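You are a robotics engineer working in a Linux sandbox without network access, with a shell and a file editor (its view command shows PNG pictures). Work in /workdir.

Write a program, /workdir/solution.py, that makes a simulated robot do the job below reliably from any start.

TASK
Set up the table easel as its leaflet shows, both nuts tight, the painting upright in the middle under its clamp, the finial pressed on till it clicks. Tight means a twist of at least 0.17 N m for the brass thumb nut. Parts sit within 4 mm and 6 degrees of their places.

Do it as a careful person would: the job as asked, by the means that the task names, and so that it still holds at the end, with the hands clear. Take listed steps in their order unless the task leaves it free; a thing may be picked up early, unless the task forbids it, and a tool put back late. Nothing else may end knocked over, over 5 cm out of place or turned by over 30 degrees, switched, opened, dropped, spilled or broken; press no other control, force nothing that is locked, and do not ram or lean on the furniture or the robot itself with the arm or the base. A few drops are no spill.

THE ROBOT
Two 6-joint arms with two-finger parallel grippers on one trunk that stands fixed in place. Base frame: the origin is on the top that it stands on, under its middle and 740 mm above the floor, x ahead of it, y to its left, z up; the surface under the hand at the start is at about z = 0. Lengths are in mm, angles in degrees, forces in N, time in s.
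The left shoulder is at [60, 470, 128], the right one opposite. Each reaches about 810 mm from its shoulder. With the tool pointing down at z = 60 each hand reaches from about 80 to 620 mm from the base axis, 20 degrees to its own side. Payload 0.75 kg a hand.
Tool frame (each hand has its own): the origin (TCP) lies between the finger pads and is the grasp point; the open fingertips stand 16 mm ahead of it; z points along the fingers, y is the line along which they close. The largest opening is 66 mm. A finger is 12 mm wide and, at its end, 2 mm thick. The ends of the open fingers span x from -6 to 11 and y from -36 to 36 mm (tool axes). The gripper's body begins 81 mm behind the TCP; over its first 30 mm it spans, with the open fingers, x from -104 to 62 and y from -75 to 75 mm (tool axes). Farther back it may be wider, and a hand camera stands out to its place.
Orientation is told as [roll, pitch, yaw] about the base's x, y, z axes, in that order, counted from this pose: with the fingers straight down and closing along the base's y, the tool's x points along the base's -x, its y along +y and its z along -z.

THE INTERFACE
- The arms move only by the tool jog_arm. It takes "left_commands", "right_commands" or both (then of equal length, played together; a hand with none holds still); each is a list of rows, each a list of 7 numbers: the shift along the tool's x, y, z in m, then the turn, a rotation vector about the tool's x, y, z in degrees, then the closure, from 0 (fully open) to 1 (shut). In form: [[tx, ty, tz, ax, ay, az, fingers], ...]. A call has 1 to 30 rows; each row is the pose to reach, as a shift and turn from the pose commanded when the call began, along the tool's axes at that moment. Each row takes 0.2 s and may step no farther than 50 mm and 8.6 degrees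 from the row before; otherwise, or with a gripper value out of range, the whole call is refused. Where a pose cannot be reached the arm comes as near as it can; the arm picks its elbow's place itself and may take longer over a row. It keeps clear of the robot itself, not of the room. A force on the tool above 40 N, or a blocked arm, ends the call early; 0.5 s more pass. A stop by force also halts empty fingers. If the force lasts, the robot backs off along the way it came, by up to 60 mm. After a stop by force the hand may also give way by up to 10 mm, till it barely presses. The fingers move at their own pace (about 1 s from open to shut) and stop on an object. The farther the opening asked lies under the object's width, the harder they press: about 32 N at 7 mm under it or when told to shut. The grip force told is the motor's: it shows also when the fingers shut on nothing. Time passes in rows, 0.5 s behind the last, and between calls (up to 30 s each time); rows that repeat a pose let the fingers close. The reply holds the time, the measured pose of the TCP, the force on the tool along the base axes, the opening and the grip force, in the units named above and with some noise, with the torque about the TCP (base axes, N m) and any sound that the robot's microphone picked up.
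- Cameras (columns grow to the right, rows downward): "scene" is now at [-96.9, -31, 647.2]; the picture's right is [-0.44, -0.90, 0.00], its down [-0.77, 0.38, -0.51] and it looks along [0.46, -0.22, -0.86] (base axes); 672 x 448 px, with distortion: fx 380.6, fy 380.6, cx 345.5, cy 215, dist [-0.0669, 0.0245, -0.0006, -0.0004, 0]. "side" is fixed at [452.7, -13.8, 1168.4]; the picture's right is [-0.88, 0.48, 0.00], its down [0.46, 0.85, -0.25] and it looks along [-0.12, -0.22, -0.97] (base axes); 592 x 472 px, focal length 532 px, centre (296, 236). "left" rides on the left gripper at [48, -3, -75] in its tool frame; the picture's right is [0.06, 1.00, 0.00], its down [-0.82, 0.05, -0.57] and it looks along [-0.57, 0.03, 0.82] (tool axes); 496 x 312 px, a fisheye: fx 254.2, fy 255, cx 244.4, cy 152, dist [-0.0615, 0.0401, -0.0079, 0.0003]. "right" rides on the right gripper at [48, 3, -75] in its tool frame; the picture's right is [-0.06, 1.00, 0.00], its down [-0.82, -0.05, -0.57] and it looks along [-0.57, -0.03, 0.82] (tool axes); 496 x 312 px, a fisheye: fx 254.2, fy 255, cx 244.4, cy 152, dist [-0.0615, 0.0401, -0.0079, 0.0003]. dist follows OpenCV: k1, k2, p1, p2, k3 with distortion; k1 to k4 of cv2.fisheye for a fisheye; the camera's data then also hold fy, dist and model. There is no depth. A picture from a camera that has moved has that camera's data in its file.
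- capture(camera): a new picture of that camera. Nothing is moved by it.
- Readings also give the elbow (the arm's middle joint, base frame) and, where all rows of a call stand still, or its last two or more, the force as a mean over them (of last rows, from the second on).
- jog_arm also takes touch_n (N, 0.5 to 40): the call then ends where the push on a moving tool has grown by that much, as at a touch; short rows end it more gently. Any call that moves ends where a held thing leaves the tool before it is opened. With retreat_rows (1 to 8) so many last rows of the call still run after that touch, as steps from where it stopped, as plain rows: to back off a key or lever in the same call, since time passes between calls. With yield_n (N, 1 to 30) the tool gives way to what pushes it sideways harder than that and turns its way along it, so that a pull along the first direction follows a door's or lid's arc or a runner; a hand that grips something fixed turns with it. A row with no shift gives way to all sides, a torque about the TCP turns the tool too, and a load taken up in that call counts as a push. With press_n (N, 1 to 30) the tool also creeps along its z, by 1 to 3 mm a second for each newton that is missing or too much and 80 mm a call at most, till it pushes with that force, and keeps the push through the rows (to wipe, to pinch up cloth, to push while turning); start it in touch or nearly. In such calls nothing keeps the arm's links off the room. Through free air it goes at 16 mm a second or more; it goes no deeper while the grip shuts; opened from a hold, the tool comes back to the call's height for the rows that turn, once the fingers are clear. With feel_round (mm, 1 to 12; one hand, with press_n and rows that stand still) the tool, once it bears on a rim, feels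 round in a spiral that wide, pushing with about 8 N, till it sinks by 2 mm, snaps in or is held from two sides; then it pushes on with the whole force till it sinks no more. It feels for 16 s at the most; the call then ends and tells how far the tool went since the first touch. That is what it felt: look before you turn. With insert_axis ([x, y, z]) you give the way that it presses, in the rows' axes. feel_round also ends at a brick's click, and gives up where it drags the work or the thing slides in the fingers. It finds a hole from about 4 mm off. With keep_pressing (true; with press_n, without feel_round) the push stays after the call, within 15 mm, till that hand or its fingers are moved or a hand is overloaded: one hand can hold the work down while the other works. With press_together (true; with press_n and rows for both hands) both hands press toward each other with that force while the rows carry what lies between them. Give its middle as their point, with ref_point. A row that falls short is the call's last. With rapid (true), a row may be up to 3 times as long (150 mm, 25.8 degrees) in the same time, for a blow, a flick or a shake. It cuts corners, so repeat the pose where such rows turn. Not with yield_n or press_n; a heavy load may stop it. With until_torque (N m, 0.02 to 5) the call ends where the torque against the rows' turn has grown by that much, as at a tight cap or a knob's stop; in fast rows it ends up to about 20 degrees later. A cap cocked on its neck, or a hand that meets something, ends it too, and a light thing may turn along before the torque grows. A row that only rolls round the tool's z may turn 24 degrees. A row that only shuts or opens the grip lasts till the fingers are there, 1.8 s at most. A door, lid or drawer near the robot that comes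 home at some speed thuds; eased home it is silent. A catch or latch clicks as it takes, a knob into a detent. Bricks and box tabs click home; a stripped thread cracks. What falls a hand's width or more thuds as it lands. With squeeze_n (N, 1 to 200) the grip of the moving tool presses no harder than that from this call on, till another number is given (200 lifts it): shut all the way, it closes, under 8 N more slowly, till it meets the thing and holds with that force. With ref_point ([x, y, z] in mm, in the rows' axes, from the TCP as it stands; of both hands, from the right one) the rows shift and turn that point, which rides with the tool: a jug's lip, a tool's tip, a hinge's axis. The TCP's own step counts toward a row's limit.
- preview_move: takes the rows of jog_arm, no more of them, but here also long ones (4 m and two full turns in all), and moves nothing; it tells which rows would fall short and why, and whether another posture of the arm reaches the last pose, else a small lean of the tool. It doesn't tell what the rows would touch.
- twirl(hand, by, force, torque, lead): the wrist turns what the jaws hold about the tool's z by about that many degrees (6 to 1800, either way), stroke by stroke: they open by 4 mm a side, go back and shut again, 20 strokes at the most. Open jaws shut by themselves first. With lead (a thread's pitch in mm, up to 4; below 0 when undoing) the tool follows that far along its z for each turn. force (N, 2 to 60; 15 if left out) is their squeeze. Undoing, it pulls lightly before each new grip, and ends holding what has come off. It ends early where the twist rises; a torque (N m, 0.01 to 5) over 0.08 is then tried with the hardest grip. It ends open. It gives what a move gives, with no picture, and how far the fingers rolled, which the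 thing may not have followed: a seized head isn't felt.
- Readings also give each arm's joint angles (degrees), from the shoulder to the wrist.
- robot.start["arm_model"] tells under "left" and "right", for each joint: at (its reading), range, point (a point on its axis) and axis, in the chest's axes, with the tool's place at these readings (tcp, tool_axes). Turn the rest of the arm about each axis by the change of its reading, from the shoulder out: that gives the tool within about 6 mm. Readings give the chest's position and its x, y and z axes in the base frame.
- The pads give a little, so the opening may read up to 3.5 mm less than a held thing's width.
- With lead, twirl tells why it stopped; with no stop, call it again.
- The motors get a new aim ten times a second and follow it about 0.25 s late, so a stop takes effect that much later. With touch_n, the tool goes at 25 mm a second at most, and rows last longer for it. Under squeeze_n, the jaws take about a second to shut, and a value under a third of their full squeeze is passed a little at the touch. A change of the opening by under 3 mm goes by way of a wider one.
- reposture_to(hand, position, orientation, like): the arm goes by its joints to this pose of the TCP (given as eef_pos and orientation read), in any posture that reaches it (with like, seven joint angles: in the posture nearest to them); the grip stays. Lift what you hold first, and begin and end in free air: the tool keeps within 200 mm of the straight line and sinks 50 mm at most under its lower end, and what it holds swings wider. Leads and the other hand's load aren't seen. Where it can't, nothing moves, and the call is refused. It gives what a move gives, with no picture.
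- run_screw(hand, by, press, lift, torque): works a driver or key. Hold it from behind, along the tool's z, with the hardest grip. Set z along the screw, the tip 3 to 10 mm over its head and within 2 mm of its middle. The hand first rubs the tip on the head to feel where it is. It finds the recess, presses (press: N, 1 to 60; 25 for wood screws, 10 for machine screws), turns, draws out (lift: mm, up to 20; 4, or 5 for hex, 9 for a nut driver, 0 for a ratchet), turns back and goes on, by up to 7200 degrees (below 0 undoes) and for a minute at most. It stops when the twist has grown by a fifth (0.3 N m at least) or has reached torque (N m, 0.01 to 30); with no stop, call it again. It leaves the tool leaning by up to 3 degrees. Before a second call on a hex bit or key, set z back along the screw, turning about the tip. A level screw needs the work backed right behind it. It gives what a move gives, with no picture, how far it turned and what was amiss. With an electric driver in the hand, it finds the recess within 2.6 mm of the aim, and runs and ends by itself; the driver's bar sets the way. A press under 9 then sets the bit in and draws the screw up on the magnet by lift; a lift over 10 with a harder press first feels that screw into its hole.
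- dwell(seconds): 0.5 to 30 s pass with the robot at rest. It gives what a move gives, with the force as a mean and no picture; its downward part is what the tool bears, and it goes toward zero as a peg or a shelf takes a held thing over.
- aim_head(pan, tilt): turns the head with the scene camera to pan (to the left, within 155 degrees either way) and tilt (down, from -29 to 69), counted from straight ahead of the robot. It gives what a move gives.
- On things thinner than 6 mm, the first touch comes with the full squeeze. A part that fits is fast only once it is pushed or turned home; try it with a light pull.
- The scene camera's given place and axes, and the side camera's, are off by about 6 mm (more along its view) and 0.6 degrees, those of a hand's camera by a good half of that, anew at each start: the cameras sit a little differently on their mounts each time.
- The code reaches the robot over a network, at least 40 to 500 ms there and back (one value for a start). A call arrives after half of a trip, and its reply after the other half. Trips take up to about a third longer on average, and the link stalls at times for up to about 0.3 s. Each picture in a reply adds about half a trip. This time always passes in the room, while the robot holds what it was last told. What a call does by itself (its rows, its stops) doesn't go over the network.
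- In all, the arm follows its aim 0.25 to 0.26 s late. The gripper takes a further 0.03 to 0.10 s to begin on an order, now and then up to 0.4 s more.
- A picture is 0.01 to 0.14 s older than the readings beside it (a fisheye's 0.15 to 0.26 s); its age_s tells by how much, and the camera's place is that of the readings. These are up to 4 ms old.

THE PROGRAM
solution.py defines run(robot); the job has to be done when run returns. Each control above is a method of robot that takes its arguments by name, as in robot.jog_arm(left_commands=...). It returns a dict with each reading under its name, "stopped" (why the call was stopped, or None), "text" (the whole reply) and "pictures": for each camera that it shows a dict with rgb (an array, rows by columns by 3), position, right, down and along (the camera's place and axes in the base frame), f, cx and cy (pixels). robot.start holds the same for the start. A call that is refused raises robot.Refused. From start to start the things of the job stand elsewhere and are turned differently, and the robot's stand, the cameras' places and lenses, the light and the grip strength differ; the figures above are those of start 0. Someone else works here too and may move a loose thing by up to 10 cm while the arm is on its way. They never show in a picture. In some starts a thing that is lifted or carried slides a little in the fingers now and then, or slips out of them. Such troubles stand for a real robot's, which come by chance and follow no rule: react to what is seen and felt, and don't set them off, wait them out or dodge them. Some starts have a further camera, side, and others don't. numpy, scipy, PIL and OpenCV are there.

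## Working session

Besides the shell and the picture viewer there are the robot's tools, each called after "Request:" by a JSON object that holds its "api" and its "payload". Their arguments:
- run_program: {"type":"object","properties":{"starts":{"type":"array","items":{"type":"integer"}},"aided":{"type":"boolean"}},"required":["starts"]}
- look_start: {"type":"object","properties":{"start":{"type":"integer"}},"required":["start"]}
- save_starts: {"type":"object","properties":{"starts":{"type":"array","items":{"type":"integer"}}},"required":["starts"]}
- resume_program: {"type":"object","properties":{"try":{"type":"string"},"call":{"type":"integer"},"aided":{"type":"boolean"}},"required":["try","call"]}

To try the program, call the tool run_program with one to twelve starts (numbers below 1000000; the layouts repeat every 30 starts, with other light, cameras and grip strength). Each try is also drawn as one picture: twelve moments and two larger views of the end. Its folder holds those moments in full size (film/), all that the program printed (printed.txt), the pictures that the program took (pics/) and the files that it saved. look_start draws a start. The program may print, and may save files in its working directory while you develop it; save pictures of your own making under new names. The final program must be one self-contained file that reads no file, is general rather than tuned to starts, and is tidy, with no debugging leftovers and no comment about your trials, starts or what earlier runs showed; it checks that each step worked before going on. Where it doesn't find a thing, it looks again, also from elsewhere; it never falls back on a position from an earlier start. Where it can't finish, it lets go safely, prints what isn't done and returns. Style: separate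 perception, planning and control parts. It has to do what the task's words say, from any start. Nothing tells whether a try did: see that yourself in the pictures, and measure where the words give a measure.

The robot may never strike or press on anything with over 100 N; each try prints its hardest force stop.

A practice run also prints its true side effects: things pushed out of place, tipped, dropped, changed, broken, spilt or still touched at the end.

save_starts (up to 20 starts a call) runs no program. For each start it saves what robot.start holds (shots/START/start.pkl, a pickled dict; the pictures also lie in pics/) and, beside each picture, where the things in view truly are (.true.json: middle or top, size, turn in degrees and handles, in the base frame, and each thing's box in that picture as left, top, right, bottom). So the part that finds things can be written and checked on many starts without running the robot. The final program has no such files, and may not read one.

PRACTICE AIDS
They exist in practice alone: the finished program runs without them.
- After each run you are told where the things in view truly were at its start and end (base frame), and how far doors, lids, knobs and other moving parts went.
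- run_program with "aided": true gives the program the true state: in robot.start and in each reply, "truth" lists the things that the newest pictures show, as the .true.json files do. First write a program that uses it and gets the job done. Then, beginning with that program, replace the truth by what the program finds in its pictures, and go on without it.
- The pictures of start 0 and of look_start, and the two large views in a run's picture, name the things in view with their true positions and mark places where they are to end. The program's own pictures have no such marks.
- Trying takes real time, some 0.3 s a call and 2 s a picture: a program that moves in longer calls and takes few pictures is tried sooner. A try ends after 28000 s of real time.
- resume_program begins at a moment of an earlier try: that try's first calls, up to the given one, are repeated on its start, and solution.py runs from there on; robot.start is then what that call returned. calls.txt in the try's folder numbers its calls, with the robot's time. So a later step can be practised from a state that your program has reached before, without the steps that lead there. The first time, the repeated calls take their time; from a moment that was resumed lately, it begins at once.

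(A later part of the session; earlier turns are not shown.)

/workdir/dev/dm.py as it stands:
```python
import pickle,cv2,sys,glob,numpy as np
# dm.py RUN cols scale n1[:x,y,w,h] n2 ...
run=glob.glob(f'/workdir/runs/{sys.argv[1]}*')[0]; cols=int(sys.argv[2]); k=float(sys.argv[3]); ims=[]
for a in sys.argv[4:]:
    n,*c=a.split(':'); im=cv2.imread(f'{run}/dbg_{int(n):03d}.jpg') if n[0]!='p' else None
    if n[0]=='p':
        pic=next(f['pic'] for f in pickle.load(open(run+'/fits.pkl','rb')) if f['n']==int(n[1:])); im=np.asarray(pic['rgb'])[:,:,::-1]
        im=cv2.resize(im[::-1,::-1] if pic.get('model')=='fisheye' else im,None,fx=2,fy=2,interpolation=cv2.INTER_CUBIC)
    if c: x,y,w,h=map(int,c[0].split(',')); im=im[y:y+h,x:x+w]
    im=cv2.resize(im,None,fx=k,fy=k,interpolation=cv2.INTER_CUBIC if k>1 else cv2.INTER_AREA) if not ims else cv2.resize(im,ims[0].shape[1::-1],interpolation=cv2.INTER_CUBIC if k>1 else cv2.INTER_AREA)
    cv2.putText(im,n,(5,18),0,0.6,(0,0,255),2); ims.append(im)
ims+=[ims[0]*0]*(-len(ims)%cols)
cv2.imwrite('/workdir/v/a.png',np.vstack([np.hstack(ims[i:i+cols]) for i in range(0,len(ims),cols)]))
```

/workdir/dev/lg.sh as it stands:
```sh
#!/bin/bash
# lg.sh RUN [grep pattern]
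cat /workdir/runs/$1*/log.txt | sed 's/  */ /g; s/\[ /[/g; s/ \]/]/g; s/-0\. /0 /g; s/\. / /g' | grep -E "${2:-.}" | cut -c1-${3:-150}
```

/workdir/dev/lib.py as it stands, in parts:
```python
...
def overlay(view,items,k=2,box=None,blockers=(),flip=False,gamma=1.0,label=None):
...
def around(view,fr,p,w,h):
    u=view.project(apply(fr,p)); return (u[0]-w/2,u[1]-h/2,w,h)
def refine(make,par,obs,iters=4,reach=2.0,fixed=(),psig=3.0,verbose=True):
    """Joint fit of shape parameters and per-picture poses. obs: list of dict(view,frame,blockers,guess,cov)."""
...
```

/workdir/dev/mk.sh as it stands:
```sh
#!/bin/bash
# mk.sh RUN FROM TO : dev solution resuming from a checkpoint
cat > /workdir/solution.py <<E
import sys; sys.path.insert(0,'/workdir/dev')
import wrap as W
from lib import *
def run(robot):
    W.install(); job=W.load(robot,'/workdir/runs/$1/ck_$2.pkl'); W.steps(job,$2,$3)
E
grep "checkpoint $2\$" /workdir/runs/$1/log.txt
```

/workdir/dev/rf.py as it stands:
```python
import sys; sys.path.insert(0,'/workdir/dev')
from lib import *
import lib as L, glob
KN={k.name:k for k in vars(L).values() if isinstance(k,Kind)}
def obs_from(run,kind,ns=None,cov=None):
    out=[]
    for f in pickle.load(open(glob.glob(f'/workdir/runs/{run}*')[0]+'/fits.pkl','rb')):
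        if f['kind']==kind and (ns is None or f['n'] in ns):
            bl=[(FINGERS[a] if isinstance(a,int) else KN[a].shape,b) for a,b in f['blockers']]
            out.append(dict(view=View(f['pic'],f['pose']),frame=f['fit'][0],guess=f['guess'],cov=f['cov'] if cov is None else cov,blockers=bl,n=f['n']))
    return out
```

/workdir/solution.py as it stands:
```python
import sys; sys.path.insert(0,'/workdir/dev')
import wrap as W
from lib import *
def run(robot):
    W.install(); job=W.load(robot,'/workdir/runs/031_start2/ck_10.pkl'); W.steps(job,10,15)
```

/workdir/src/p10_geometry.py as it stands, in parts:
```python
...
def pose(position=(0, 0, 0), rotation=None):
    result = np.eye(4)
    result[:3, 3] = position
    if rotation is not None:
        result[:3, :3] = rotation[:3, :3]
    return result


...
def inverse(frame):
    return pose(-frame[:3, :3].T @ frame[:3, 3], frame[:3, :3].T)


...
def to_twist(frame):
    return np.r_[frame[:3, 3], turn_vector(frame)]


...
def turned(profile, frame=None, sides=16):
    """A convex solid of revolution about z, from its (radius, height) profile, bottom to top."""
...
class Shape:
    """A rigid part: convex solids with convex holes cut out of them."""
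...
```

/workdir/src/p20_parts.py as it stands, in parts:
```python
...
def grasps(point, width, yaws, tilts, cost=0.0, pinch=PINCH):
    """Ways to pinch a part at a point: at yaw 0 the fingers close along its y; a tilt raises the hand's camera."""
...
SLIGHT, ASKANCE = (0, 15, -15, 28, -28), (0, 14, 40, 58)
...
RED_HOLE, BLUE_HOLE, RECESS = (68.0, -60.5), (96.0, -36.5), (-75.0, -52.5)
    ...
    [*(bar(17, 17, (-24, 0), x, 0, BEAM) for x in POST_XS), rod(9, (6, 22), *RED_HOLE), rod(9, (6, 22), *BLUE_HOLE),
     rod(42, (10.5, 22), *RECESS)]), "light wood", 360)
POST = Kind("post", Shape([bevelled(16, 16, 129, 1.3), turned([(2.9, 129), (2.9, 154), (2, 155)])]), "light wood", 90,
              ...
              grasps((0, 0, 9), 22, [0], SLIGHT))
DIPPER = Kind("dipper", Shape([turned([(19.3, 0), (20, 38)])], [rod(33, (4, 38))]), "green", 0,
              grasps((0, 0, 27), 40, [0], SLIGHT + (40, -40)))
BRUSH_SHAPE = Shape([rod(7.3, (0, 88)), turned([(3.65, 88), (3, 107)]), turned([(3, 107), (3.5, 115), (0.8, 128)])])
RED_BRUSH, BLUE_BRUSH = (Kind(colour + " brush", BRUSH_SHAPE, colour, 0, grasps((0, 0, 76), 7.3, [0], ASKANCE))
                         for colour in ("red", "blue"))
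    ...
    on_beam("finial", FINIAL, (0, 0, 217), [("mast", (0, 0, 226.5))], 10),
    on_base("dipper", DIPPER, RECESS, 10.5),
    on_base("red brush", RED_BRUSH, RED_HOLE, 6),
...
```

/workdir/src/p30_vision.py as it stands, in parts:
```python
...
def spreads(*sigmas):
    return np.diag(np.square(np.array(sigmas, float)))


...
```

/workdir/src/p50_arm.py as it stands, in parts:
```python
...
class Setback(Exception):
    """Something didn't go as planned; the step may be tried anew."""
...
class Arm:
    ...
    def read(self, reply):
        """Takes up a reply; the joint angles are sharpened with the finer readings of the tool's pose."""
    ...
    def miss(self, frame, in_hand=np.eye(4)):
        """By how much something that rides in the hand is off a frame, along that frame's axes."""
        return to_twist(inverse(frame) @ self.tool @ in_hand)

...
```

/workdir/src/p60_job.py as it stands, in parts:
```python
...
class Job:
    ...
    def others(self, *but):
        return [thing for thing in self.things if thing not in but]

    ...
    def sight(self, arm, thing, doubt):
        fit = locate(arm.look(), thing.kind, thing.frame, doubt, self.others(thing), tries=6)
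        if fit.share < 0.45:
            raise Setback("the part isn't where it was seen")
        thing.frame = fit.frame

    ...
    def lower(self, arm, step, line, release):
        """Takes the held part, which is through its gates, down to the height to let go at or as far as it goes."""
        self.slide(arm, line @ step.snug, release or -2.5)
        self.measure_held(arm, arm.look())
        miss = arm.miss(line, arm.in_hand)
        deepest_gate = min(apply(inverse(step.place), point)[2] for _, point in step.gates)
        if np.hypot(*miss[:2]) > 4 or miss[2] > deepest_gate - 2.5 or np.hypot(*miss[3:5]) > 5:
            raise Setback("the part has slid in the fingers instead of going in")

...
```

```bash
cd /workdir && dev/lg.sh 032 . 160 | grep -v "fit base" | head -130
```

```text
[453 736s] STEP 10 clamp
[453 736s] work [360.5 106.3 0.] right cost 8.15 tilt 28.0 w 40 
[457 756s] fit clamp 0.81/134 [5 2.1 -0.3 0 0 -0.7]
[460 759s] fit clamp 0.70/128 [0 -0.3 -0.3 0 0 0.]
[464 765s] picked 38.7 q [69 63 29 -25 73 -118.]
[468 772s] fit clamp 0.69/124 [-0.4 -0.7 0.1 -0.5 0.6 0.2]
[468 772s] fit mast 0.53/29 [0 0 0 -0.5 -0.3 -0.4]
[469 775s] brought; release 0.0 q [51 -8 86 -13 88 -136.]
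[473 781s] push -4.0 -> [0.4 -0.5 -2.2] F [2 2 2.]
[474 783s] push -6.5 -> [0.3 -0.3 -7.2] F [2 2 2.]
[475 783s] fit clamp 0.73/112 [0.7 -1.3 0 -4.1 -1.9 0.2]
[478 789s] push 5.36 -> [1.3 -0.1 8.6] F [1 1 4.]
[479 791s] push -2.5 -> [0.4 -0.1 0.1] F [3 0 6.]
[480 791s] fit clamp 0.78/80 [-0.1 0.5 0.5 -0.1 0.1 0.4]
[484 799s] fit clamp 0.85/110 [0.9 1.2 1.3 -0.1 0.5 0.5]
[484 799s] SEATED 1.33
[484 799s] == checkpoint 11
[484 799s] STEP 11 finial
[484 799s] work [382.7 -471 0.] right cost 2.04 tilt 15.0 w 22 
[487 813s] fit finial 0.59/22 [-0.5 -7.9 -0.1 0 0 0.]
[490 816s] fit finial 0.72/29 [0.1 0.4 0 0 0 0.]
[493 821s] picked 20.4 q [-8 15 115 11 62 36.]
[497 828s] fit finial 0.75/24 [-0.1 0.6 1.4 2.2 0.6 -0.]
[497 828s] fit mast 0.56/35 [0 0.1 0 -0.6 0.3 -0.1]
[498 832s] brought; release 0.0 q [32 3 74 18 105 123.]
[500 835s] push -4.0 -> [-0.6 -1 -2.7] F [2 2 1.]
[501 836s] push -6.5 -> [-0.2 0.3 -6.9] F [-3 -2 -2.]
[502 836s] fit finial 0.62/20 [0 0.6 0.8 2.2 0.6 -0.]
[503 838s] reply jog_arm heard: snap
[503 838s] push 1 -> [0.6 -0.5 1.3] F [1 0 2.]
[507 846s] fit finial 0.84/43 [-0.1 -0.3 1.6 -0.1 0.2 -0.]
[507 846s] SEATED 1.58
[507 846s] == checkpoint 12
[507 846s] STEP 12 dipper
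[507 846s] work [497.2 -490.1 0.] right cost 1.61 tilt 15.0 w 40 
[509 852s] fit dipper 0.84/107 [6 0.8 0.7 0 0 -0.]
[512 855s] fit dipper 0.81/114 [-0.1 0.1 0.6 0 0 0.]
[518 864s] picked 38.6 q [-3 33 79 -1 82 -3.]
[523 878s] fit dipper 0.72/99 [0 0.1 0.2 0.4 0.1 0.]
[524 881s] brought; release 0.0 q [74 10 111 -15 66 -59.]
[530 888s] push -4.0 -> [-0.3 -0.2 -5.7] F [0 2 1.]
[531 890s] push -6.5 -> [-0.4 -0.4 -6.7] F [0 3 0.]
[532 890s] fit dipper 0.69/95 [0.6 -0.5 0.5 -0.4 -0.9 0.]
[533 892s] push -2.5 -> [0.1 0.1 3.7] F [-3 -2 16.]
[535 893s] fit dipper 0.69/94 [-0.6 0.1 0.1 0.2 0.9 -0.]
[536 896s] push -2.12 -> [0.4 0.3 3.5] F [-4 -1 15.]
[538 897s] fit dipper 0.66/91 [-0.1 -0.1 0.3 -0.1 0.2 -0.]
[539 900s] push -2.41 -> [0.2 0.2 3.6] F [-3 -2 21.]
[541 901s] fit dipper 0.71/100 [-0.1 0.1 0.1 0 0.2 0.]
[542 903s] push -2.5 -> [1.7 0.1 3.5] F [-1 -1 19.]
[544 904s] fit dipper 0.76/94 [-0.3 0.2 0.2 0.3 0.6 0.]
[545 907s] push -2.5 -> [0.1 -0.2 3.4] F [-3 -3 17.]
[547 908s] fit dipper 0.68/90 [-0.1 -0.3 0.4 -0.3 0.2 -0.]
[548 910s] push -2.45 -> [0.1 -0.6 3.6] F [-3 -3 18.]
[549 910s] fit dipper 0.75/100 [-0.1 0 0.2 0.1 0.2 0.]
[553 918s] fit dipper 0.86/124 [0.8 0.6 3.1 -0.7 0.2 -0.]
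[553 918s] SEATED 3.09
[555 922s] fit dipper 0.74/95 [-0.4 -0.2 0.5 0 0 0.]
[561 931s] picked 38.5 q [78 20 104 -21 78 -39.]
[562 932s] push -2.5 -> [0.8 0.2 3.3] F [0 3 16.]
[564 934s] fit dipper 0.68/61 [0 0 -0.1 -0.3 -0.1 0.]
[565 936s] push -2.13 -> [-0.4 0.3 3.2] F [-2 -1 12.]
[567 937s] fit dipper 0.67/76 [0 0.2 0 0.2 0 -0.]
[568 940s] push -2.34 -> [0.5 -0.7 3.3] F [-2 0 13.]
[570 941s] fit dipper 0.63/81 [-0.1 0.2 0 0.4 0.1 -0.]
[571 943s] push -2.5 -> [1.5 -0.6 3.2] F [-1 1 15.]
[573 945s] fit dipper 0.64/58 [0.2 -0.5 -0.1 -0.8 -0.2 0.]
[574 947s] push -2.5 -> [-0.7 -0.5 3.2] F [-3 1 17.]
[576 948s] fit dipper 0.67/76 [0 0.4 0.2 0.5 -0.2 -0.]
[577 950s] push -1.62 -> [0.8 -0.8 3.1] F [0 -3 8.]
[581 957s] fit dipper 0.89/133 [0.8 0 3.4 -0.4 0.1 -0.]
[581 957s] SEATED 3.41
[583 961s] fit dipper 0.80/102 [-0.7 -0.2 0.1 0 0 0.]
[587 968s] picked 38.8 q [78 20 104 -21 78 -39.]
[588 969s] push -2.5 -> [1.3 0.1 3.5] F [-2 0 16.]
[590 970s] fit dipper 0.64/41 [-0.1 0.4 -0.4 0.4 0.2 0.]
[591 973s] push -2.14 -> [0 -0.5 3.3] F [-2 0 13.]
[593 974s] fit dipper 0.63/60 [0.1 0.1 -0.1 0.1 -0.2 -0.]
[594 977s] push -2.07 -> [-0.1 0.1 3.2] F [-2 -1 13.]
[596 978s] fit dipper 0.66/55 [-0.2 0.4 -0.2 0.6 0.3 -0.]
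[597 980s] push -2.45 -> [2 -0.1 3.2] F [-1 -3 15.]
[599 982s] fit dipper 0.64/74 [0 0.1 0.1 0.3 0.1 -0.]
[600 984s] push -0.97 -> [-0.4 -0.2 3.3] F [-2 -5 8.]
[602 985s] fit dipper 0.64/61 [-0.1 0.1 -0.1 0.2 0.2 -0.]
[603 987s] push -2.5 -> [0.7 -0.7 3.2] F [-2 -1 12.]
[607 994s] fit dipper 0.88/129 [1 0 2.9 -0.4 0 -0.]
[607 994s] SEATED 2.92
[609 998s] fit dipper 0.78/100 [-0.7 0 0.5 0 0 0.]
[612 1003s] picked 38.7 q [78 20 104 -21 78 -39.]
[613 1004s] push -2.5 -> [1.1 0.5 3.] F [-1 -1 14.]
[615 1006s] fit dipper 0.67/78 [-0.1 0.4 0.1 0.3 0.1 -0.]
[616 1008s] push -2.5 -> [-0.1 0.5 3.1] F [-3 -4 11.]
[618 1010s] fit dipper 0.67/78 [0 0 0.1 0.1 0 -0.]
[619 1012s] push -2.5 -> [0.4 0.1 3.2] F [-2 -1 14.]
[621 1013s] fit dipper 0.67/82 [-0.1 0.1 0 0.2 0.2 -0.]
[622 1016s] push -1.36 -> [0.5 -0.2 3.1] F [-1 1 15.]
[624 1017s] fit dipper 0.72/83 [0 0.1 0.1 0.3 0.1 -0.]
[625 1019s] push -2.5 -> [-0.8 0.1 3.3] F [-3 0 13.]
[627 1021s] fit dipper 0.68/82 [0 0 0 0 0 0.]
[628 1023s] push -2.32 -> [0.7 -1.1 3.1] F [-3 -2 12.]
[630 1026s] Traceback (most recent call last):
 File "/workdir/dev/wrap.py", line 101, in steps
 log('STEP',i,STEPS[i].name); job.mount(STEPS[i]); save(job,i+1)
 ~~~~~~~~~^^^^^^^^^^
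 File "/workdir/src/p60_job.py", line 362, in mount
 raise Setback("the part doesn't come down to its seat")
lib.Setback: the part doesn't come down to its seat
```

```bash
cd /workdir && cat > /tmp/a.py <<'E'
import sys; sys.path.insert(0,'/workdir/dev')
from rf import *
def mk(r0,r1,h,ri,fl): return Shape([turned([(r0,0),(r1,h)])],[rod(2*ri,(fl,h))])
o=obs_from('032','dipper',(509,512,523,553,555,581,607))
for x in o:
    v=x['view']; fr=v.pose@x['frame']; z=0 if x['n']<515 else 12 if x['n']>540 else None
    if z is not None:
        x['guess']=inverse(v.pose)@pose((fr[0,3],fr[1,3],z)); x['frame']=x['guess']; x['cov']=spreads(2,2,.5,.3,.3,1)
p=refine(mk,dict(r0=19.3,r1=20,h=38,ri=16.5,fl=4),o,iters=6,reach=3)
print([(x['n'],round(x['fit'].share,2),to_twist(inverse(x['guess'])@x['frame'])[:3].round(1)) for x in o])
ims=[overlay(x['view'],[(mk(**p),x['frame'])],k=3,blockers=x['blockers'],box=around(x['view'],x['frame'],(0,0,20),150,170),flip=True) for x in o[:4]]
cv2.imwrite('/workdir/v/a.png',np.hstack(ims))
E
python3 /tmp/a.py
```

```text
r0=19.12(0.23)  r1=19.81(0.18)  h=38.82(1.17)  ri=16.91(0.15)  fl=5.19(1.48)
[(509, np.float64(0.9), array([-0. , -0. , -0.1])), (512, np.float64(0.83), array([ 0.1, -0.1,  0. ])), (523, np.float64(0.73), array([ 0.1,  0. , -1.4])), (553, np.float64(0.86), array([-0.2,  0.2,  0. ])), (555, np.float64(0.88), array([-0.1,  0.5,  0.2])), (581, np.float64(0.91), array([-0.3, -0.1,  0. ])), (607, np.float64(0.88), array([-0.3, -0. , -0.1]))]
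```

View /workdir/v/a.png

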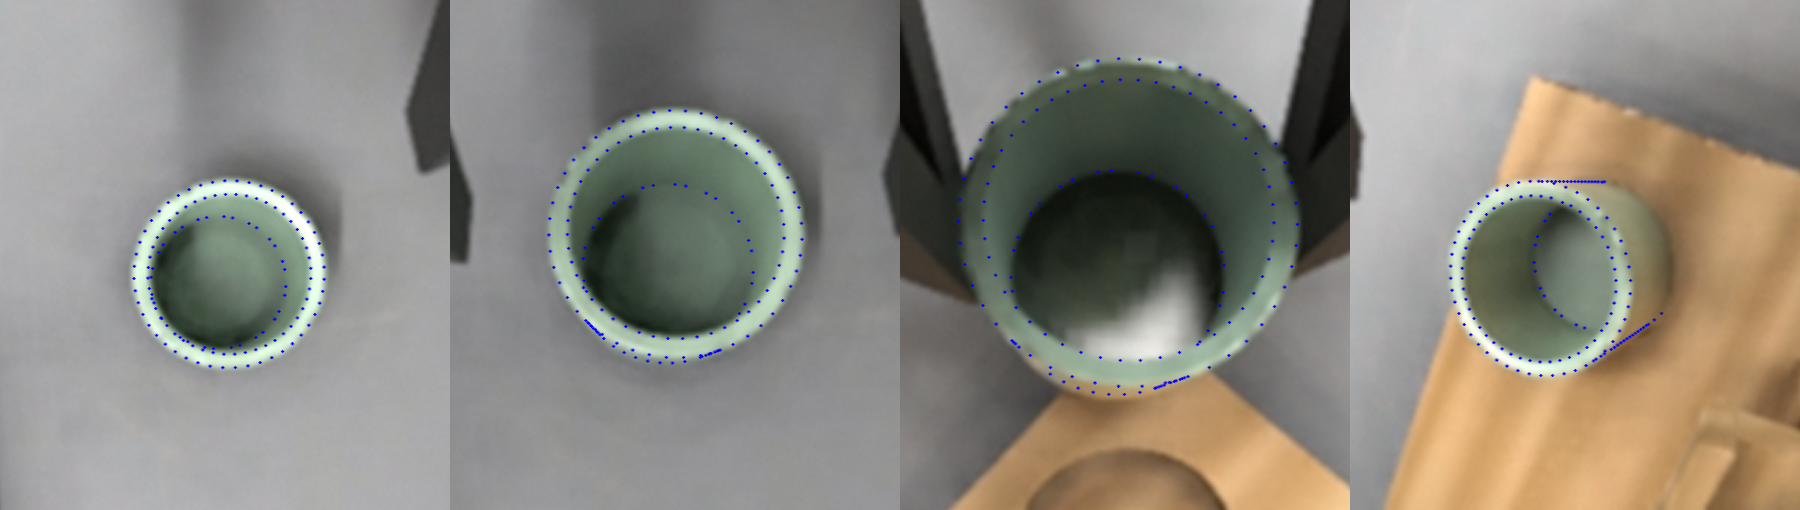

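```bash
cd /workdir && python3 - <<'E'
p='src/p20_parts.py'; s=open(p).read()
s=s.replace("rod(42, (10.5, 22), *RECESS)","rod(42, (12, 22), *RECESS)").replace("[rod(33, (4, 38))]","[rod(34, (4, 38))]").replace("RECESS, 10.5)","RECESS, 12)")
open(p,'w').write(s)
p='src/p60_job.py'; s=open(p).read()
s=s.replace("self.others(thing), tries=6)\n        if fit.share < 0.45:\n            raise Setback(\"the part isn't where","self.others(thing), 6, rides_along=doubt is ROUGH)\n        if fit.share < 0.45:\n            raise Setback(\"the part isn't where")
open(p,'w').write(s)
E
dev/mk.sh 032_start2 12 15
```

```text
[507 846s] == checkpoint 12
```

Request:
{"api": "resume_program", "payload": {"try": "032_start2", "call": 507, "aided": true}}

```text
start 2: the program ran to its end; ended at 939 s after 50 calls; force stops 0; side effects: ez red is still touched; picture: runs/033_start2/film.png
truly, at the start (base frame, mm): easel base middle [261.0, -224.0, 28.0], turned -84.0 degrees; easel post middle [338.0, -398.0, 84.0], turned -89.0 degrees; square collar middle [351.0, -59.0, 11.0], turned -111.0 degrees; easel post middle [393.0, -397.0, 84.0], turned -89.0 degrees; square collar middle [303.0, -51.0, 11.0], turned -103.0 degrees; canvas ledge middle [162.0, 0.0, 8.0], turned -109.0 degrees; head rail middle [275.0, 50.0, 7.0], turned -83.0 degrees; easel mast middle [448.0, -395.0, 106.0], turned -89.0 degrees; tulip painting middle [453.0, -41.0, 83.0], turned -78.0 degrees; canvas clamp middle [363.0, 103.0, 10.0], turned -79.0 degrees; water dipper middle [496.0, -494.0, 19.0], turned -119.0 degrees; short round brush middle [243.0, -400.0, 70.0], turned -89.0 degrees; short round brush middle [288.0, -399.0, 70.0], turned -89.0 degrees; brass thumb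 nut middle [216.0, -469.0, 7.0], turned -22.0 degrees; brass thumb nut middle [279.0, -510.0, 7.0], turned 2.0 degrees; wooden finial middle [386.0, -476.0, 11.0], turned 21.0 degrees
truly, at the end (base frame, mm): easel base middle [261.0, -224.0, 28.0], turned -84.0 degrees; easel post middle [298.0, -271.0, 105.0], turned -85.0 degrees; canvas ledge middle [279.0, -223.0, 83.0], turned -84.0 degrees; head rail middle [304.0, -221.0, 162.0], turned -84.0 degrees; easel mast middle [307.0, -221.0, 177.0], turned -85.0 degrees; tulip painting middle [283.0, -221.0, 161.0], turned -84.0 degrees; canvas clamp middle [307.0, -221.0, 237.0], turned -84.0 degrees; water dipper middle [202.0, -154.0, 31.0], turned 20.0 degrees; short round brush middle [208.0, -298.0, 70.0], turned 64.0 degrees; short round brush middle [288.0, -399.0, 70.0], turned -89.0 degrees; wooden finial middle [326.0, -220.0, 276.0], turned -13.0 degrees; peg block middle [348.0, -398.0, 14.0], turned -89.0 degrees; blue dropper bottle middle [383.0, 350.0, 36.0], turned -90.0 degrees; gear bridge middle [433.0, 550.0, 19.0], turned -90.0 degrees; spinner base middle [285.0, 550.0, 47.0], turned -90.0 degrees; green dropper bottle middle [453.0, 345.0, 36.0], turned -90.0 degrees
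cpu 13
```

```bash
cd /workdir && dev/lg.sh 033 . 160 | grep -v "fit base" | head -100
```

```text
[507 846s] STEP 12 dipper
[507 846s] work [497.2 -490.1 0.] right cost 1.49 tilt 15.0 w 40 
[509 851s] fit dipper 0.94/120 [5.7 1 0 0 0 0.]
[512 854s] fit dipper 0.87/125 [0.1 -0.1 0.1 0 0 -0.]
[516 860s] picked 38.5 q [-3 33 79 -1 82 -3.]
[521 874s] fit dipper 0.76/120 [-0.4 0.3 0.3 -0.9 -0.3 -0.]
[522 877s] brought; release 0.0 q [73 9 112 -14 65 -60.]
[526 882s] push -4.0 -> [-0.5 -0.5 -5.1] F [1 1 0.]
[527 883s] push -6.5 -> [-1.3 -0.5 -7.1] F [0 1 0.]
[528 883s] fit dipper 0.79/123 [0.2 0.3 0 0.4 -0.3 -0.]
[529 885s] push -2.5 -> [0.5 1 1.1] F [-1 -6 5.]
[530 885s] fit dipper 0.78/123 [0 -0.4 0.2 -0.6 0 0.]
[534 892s] fit dipper 0.91/117 [-0.1 0.6 -0.6 -0.3 -0.4 -0.]
[534 892s] SEATED -0.56
[534 892s] == checkpoint 13
[534 892s] STEP 13 red brush
[534 892s] work [243.9 -402.1 6.] right cost 2.48 tilt 14.0 w 7.3 
[537 905s] fit red brush 0.71/27 [-1 -0.8 0 0 0 -0.]
[540 908s] fit red brush 0.78/51 [-0.1 0.7 0 0 0 0.]
[543 914s] picked 6.6 q [17 -14 134 4 74 14.]
[548 927s] fit red brush 0.63/66 [0.7 -2.1 0.7 -1.2 -0.4 -0.]
[549 930s] brought; release 0.0 q [61 -22 135 -14 66 -88.]
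[552 934s] push -4.0 -> [-0.4 -0.1 -4.6] F [0 0 1.]
[553 935s] push -6.5 -> [-0.4 -0.2 -6.7] F [-1 2 1.]
[554 935s] fit red brush 0.53/54 [0.4 -2.1 -1.3 -1.3 -0.3 0.]
[555 938s] push 0.11 -> [-0.4 0.5 -0.6] F [0 0 1.]
[556 939s] push -2.5 -> [0.9 0.6 -0.4] F [-1 -3 6.]
[557 939s] fit red brush 0.60/54 [0.3 5.3 1.9 2.9 0 -0.]
[557 939s] Traceback (most recent call last):
 File "/workdir/dev/wrap.py", line 101, in steps
 log('STEP',i,STEPS[i].name); job.mount(STEPS[i]); save(job,i+1)
 ~~~~~~~~~^^^^^^^^^^
 File "/workdir/src/p60_job.py", line 353, in mount
 self.lower(arm, step, line, release)
 ~~~~~~~~~~^^^^^^^^^^^^^^^^^^^^^^^^^^
 File "/workdir/src/p60_job.py", line 253, in lower
 raise Setback("the part has slid in the fingers instead of going in")
lib.Setback: the part has slid in the fingers instead of going in
```

```bash
cd /workdir && python3 dev/dm.py 033 5 1.3 537:370,160,280,380 540:370,160,280,380 548:370,160,280,380 554:370,160,280,380 557:370,160,280,380
```

```text
(no output)
```

View /workdir/v/a.png

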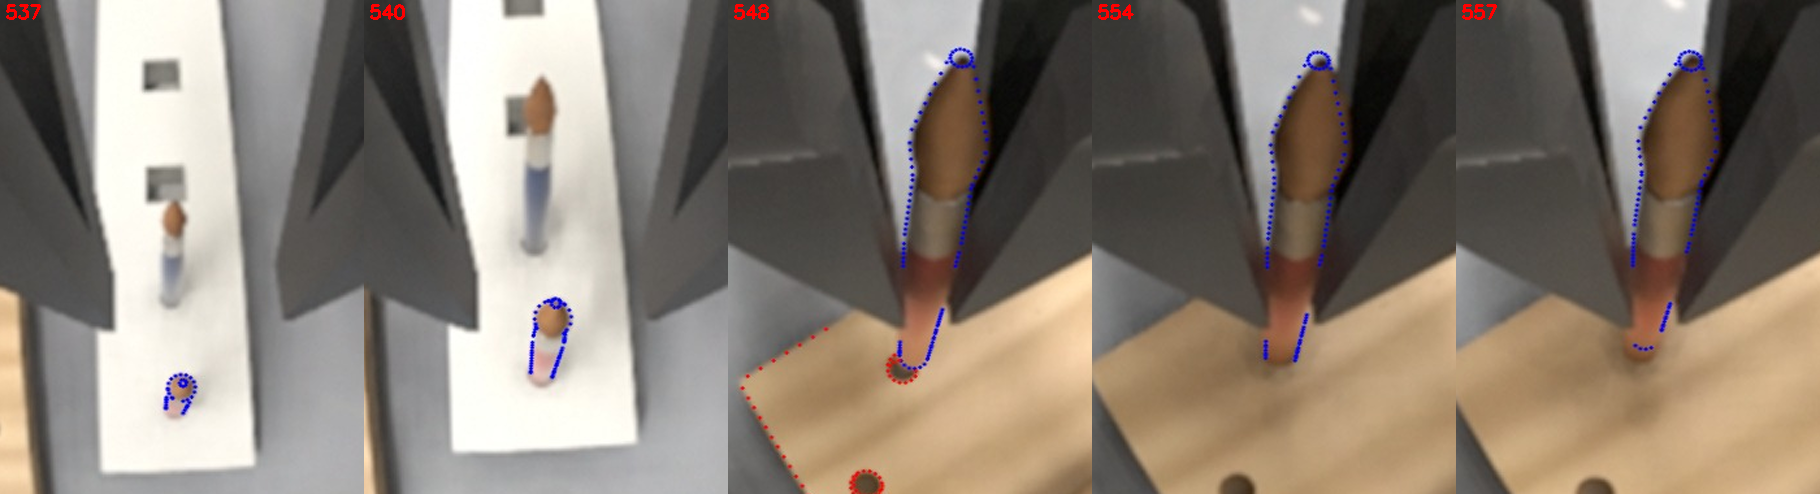

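```bash
cd /workdir && cat > /tmp/a.py <<'E'
import sys; sys.path.insert(0,'/workdir/dev')
from rf import *
def mk(r0,r1,r2,r3,r4,z4,r5,rt,zt): return Shape([turned([(r0,0),(r1,60),(r2,88),(r3,106)]),turned([(r3,106),(r4,z4),(r5,121),(rt,zt)])])
o=obs_from('033','red brush',(537,540,548,554))
p=dict(r0=3.5,r1=3.7,r2=3.6,r3=3,r4=3.5,z4=113,r5=2.6,rt=0.5,zt=128)
p=refine(mk,p,o,iters=6,reach=2.5,fixed=('zt','z4'),psig=1)
print([(x['n'],round(x['fit'].share,2),to_twist(inverse(x['guess'])@x['frame']).round(1)) for x in o])
ims=[overlay(x['view'],[(mk(**p),x['frame'])],k=6,blockers=x['blockers'],box=around(x['view'],x['frame'],(0,0,85),60,140),flip=True) for x in o[:4]]
cv2.imwrite('/workdir/v/a.png',np.hstack(ims))
E
python3 /tmp/a.py
```

```text
r0=4.32(0.26)  r1=3.89(0.18)  r2=3.59(0.12)  r3=3.02(0.12)  r4=3.68(0.09)  r5=2.66(0.08)  rt=0.55(0.05)
[(537, np.float64(0.85), array([-0.9, -0.6,  0. , -0. , -0. , -0. ])), (540, np.float64(0.75), array([-0.2,  0.8,  0. , -0. ,  0. ,  0. ])), (548, np.float64(0.8), array([ 0.6, -1. , -0.6, -1. , -0.2, -0. ])), (554, np.float64(0.71), array([ 0.5,  3.3, -0.8,  1.3, -0.3, -0. ]))]
```

View /workdir/v/a.png

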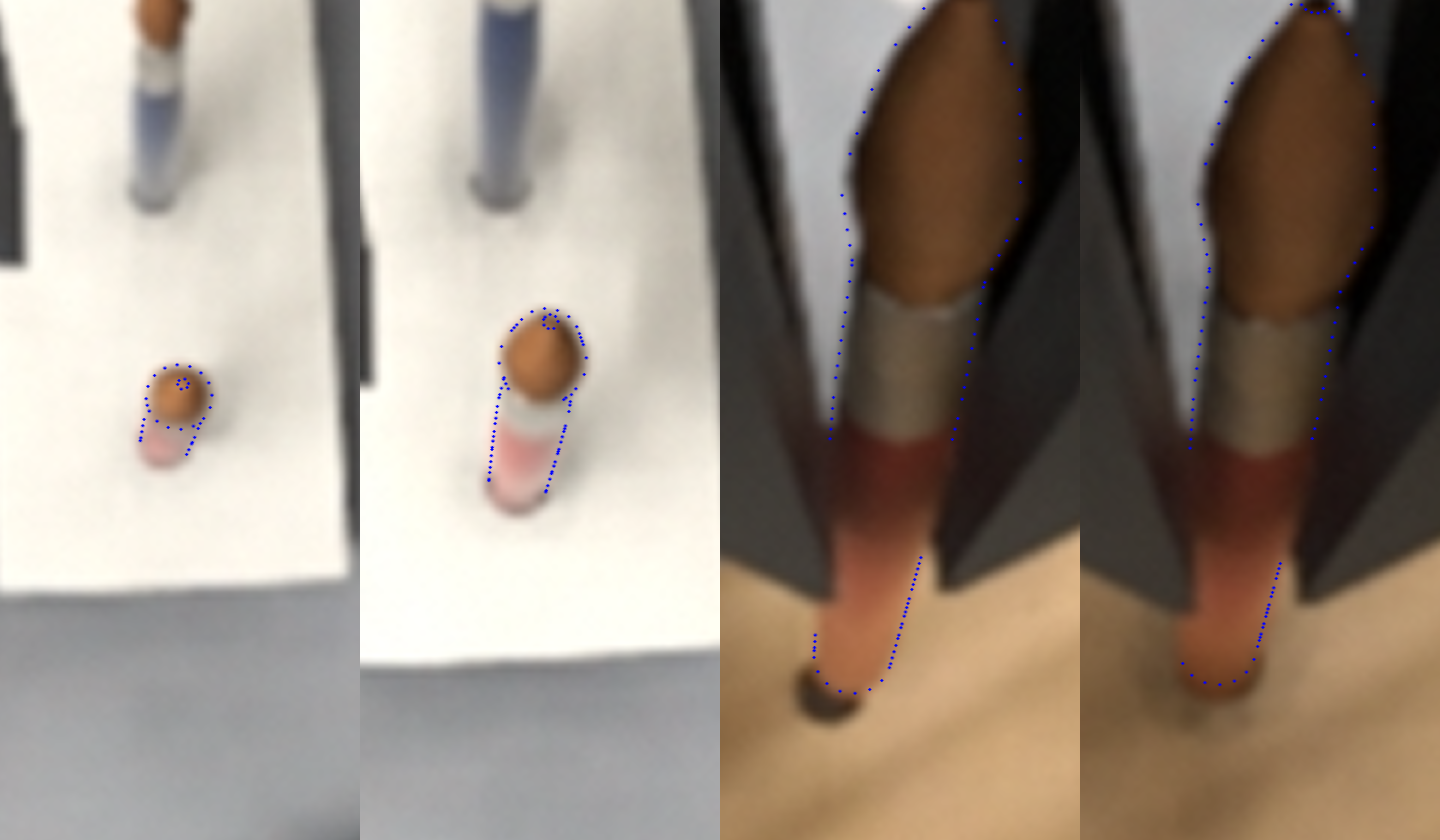

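```bash
cd /workdir && python3 - <<'E'
p='src/p20_parts.py'; s=open(p).read()
s=s.replace("Shape([rod(7.3, (0, 88)), turned([(3.65, 88), (3, 107)]), turned([(3, 107), (3.5, 115), (0.8, 128)])])","Shape([turned([(4, 0), (3.95, 60), (3.6, 88), (3, 106)]), turned([(3, 106), (3.6, 113), (2.65, 121), (0.55, 128)])])")
s=s.replace("grasps((0, 0, 76), 7.3, [0], ASKANCE)","grasps((0, 0, 72), 7.6, [0], ASKANCE)")
open(p,'w').write(s)
p='src/p60_job.py'; s=open(p).read()
s=s.replace("if np.hypot(*miss[:2]) > 4 or miss[2] > deepest_gate - 2.5 or np.hypot(*miss[3:5]) > 5:","if np.hypot(*miss[:2]) > 9 or miss[2] > deepest_gate - 2.5 or np.hypot(*miss[3:5]) > 8:")
open(p,'w').write(s)
import cv2,numpy as np
ims=[cv2.imread(f'shots/{s}/pics/000_scene.png') for s in (1,3,4,6,7,9,11,14,18,22,27,33)]
print([i.shape for i in ims])
ims=[cv2.resize(i,(504,336),interpolation=cv2.INTER_AREA) for i in ims]
cv2.imwrite('v/a.png',np.vstack([np.hstack(ims[i:i+4]) for i in (0,4,8)]))
E
cat dev/surv.py dev/t_wall.py dev/truth.py; ls runs | head -12
```

```text
[(448, 672, 3), (448, 672, 3), (448, 672, 3), (448, 672, 3), (448, 672, 3), (448, 672, 3), (448, 672, 3), (448, 672, 3), (448, 672, 3), (448, 672, 3), (448, 672, 3), (448, 672, 3)]
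import sys; sys.path.insert(0,'/workdir/dev')
from lib import *
_D=pickle.load(open('/workdir/dev/errdata.pkl','rb')); _O=pickle.load(open('/workdir/dev/fing.pkl','rb'))
def shots(s):
    log=pickle.load(open(f'/workdir/runs/008_start{s}/log.pkl','rb'))['log']; out=[]
    for e,r in zip(log,_D[s]):
        if r['share']<0.7: continue
        out.append(dict(pic=e['pic'],cam=r['W']@inverse(r['frame']),side=e['side'],bl=finger_blockers(_O[s,e['side']]['mount'],66),s=s))
    return out
_v0=View(shots(10)[0]['pic'])
def best(S,W,pts,n):
    c=[]
    for o in S:
        fr=inverse(o['cam'])@W; P=apply(fr,pts); px=_v0.project(P)
        if not _v0.shows(px,8).all(): continue
        if any(f.hides(apply(inverse(g),P),inverse(g)[:3,3]).any() for f,g in o['bl']): continue
        c.append((np.linalg.norm(P.mean(0)),o))
    c.sort(key=lambda x:x[0]); return [o for d,o in c[:n]]
def T(s,name): return [t for t in C.truth(s) if name in t['name']]
def Wof(t): return lying(t['centre'][0],t['centre'][1],t['yaw'],t['foot_top_z'][0])
if __name__=='__main__':
    ims=[]
    for s in (13,17,23,5):
        S=shots(s); W=Wof(sorted(T(s,'post'),key=lambda t:t['centre'][0])[0])
        for o in best(S,W,[[0,-110,0],[0,130,0],[0,0,150]],1): ims.append(overlay(View(o['pic']),[],k=2,flip=True,box=around(_v0,inverse(o['cam'])@W,[0,0,50],340,240)))
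    grid(ims,2)
import sys; sys.path.insert(0,'/workdir/dev')
from lib import *
ims=[];out=[]
for s in range(0,40):
    st=C.start(s); v=View(st['pictures']['scene']); W=inverse(v.pose); r=[]
    for axis in (0,1):
        best=[]
        for c in (np.arange(-720,-560,2.) if axis==0 else np.arange(660,800,2.)):
            for a in np.arange(-6,6.1,.5):
                t=np.linspace(-200,300,60) if axis==0 else np.linspace(-250,400,60)
                P=np.c_[250+t,c+t*np.tan(np.radians(a)),0*t] if axis==0 else np.c_[c-t*np.tan(np.radians(a)),t,0*t]
                d=np.array([0,7,0]) if axis==0 else np.array([-7,0,0])
                pa,pb=v.project(apply(W,P+d)),v.project(apply(W,P-d)); ok=v.shows(pa)&v.shows(pb)
                if ok.sum()<15: continue
                A,B=v.colours(pa[ok]),v.colours(pb[ok])
                best.append((np.median(np.abs(np.log(B/A)).sum(1)),c,a))
        r.append(max(best))
    out.append('%d: y%d/%.1f x%d/%.1f'%(s,r[0][1],r[0][2],r[1][1],r[1][2]))
print(' | '.join(out))
from lib import *
NAMES={'easel base':BASE,'easel post':POST,'square collar':COLLAR,'canvas ledge':LEDGE,'head rail':RAIL,'easel mast':MAST,'tulip painting':PAINTING,'canvas clamp':CLAMP,'water dipper':DIPPER,'short round brush':RED_BRUSH,'brass thumb nut':NUT,'wooden finial':FINIAL}
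def things_from_truth(T):
    out=[]
    for t in T:
        if t['name'] not in NAMES: continue
        k=NAMES[t['name']]; fr=lying(t['centre'][0],t['centre'][1],t['yaw'],t['foot_top_z'][0])
        if not any(o.kind is k and np.linalg.norm(o.frame[:3,3]-fr[:3,3])<5 for o in out): out.append(Thing(k,fr))
    m=[t for t in out if t.kind is MAST]
    if m:
        rack=m[0].frame@shift(0,-99.3,-6); out.append(Thing(RACK,rack))
        for t in out:
            if t.kind is RED_BRUSH and apply(inverse(rack),t.frame[:3,3])[1]>-83: t.kind=BLUE_BRUSH
    for t in [t for t in out if t.kind is PAINTING]: out.append(Thing(STAND,t.frame@shift(z=-8)))
    return out
003_start9
004_start2
005_start2
006_start10
006_start23
007_start0
007_start10
007_start13
007_start17
007_start21
007_start23
007_start26
```

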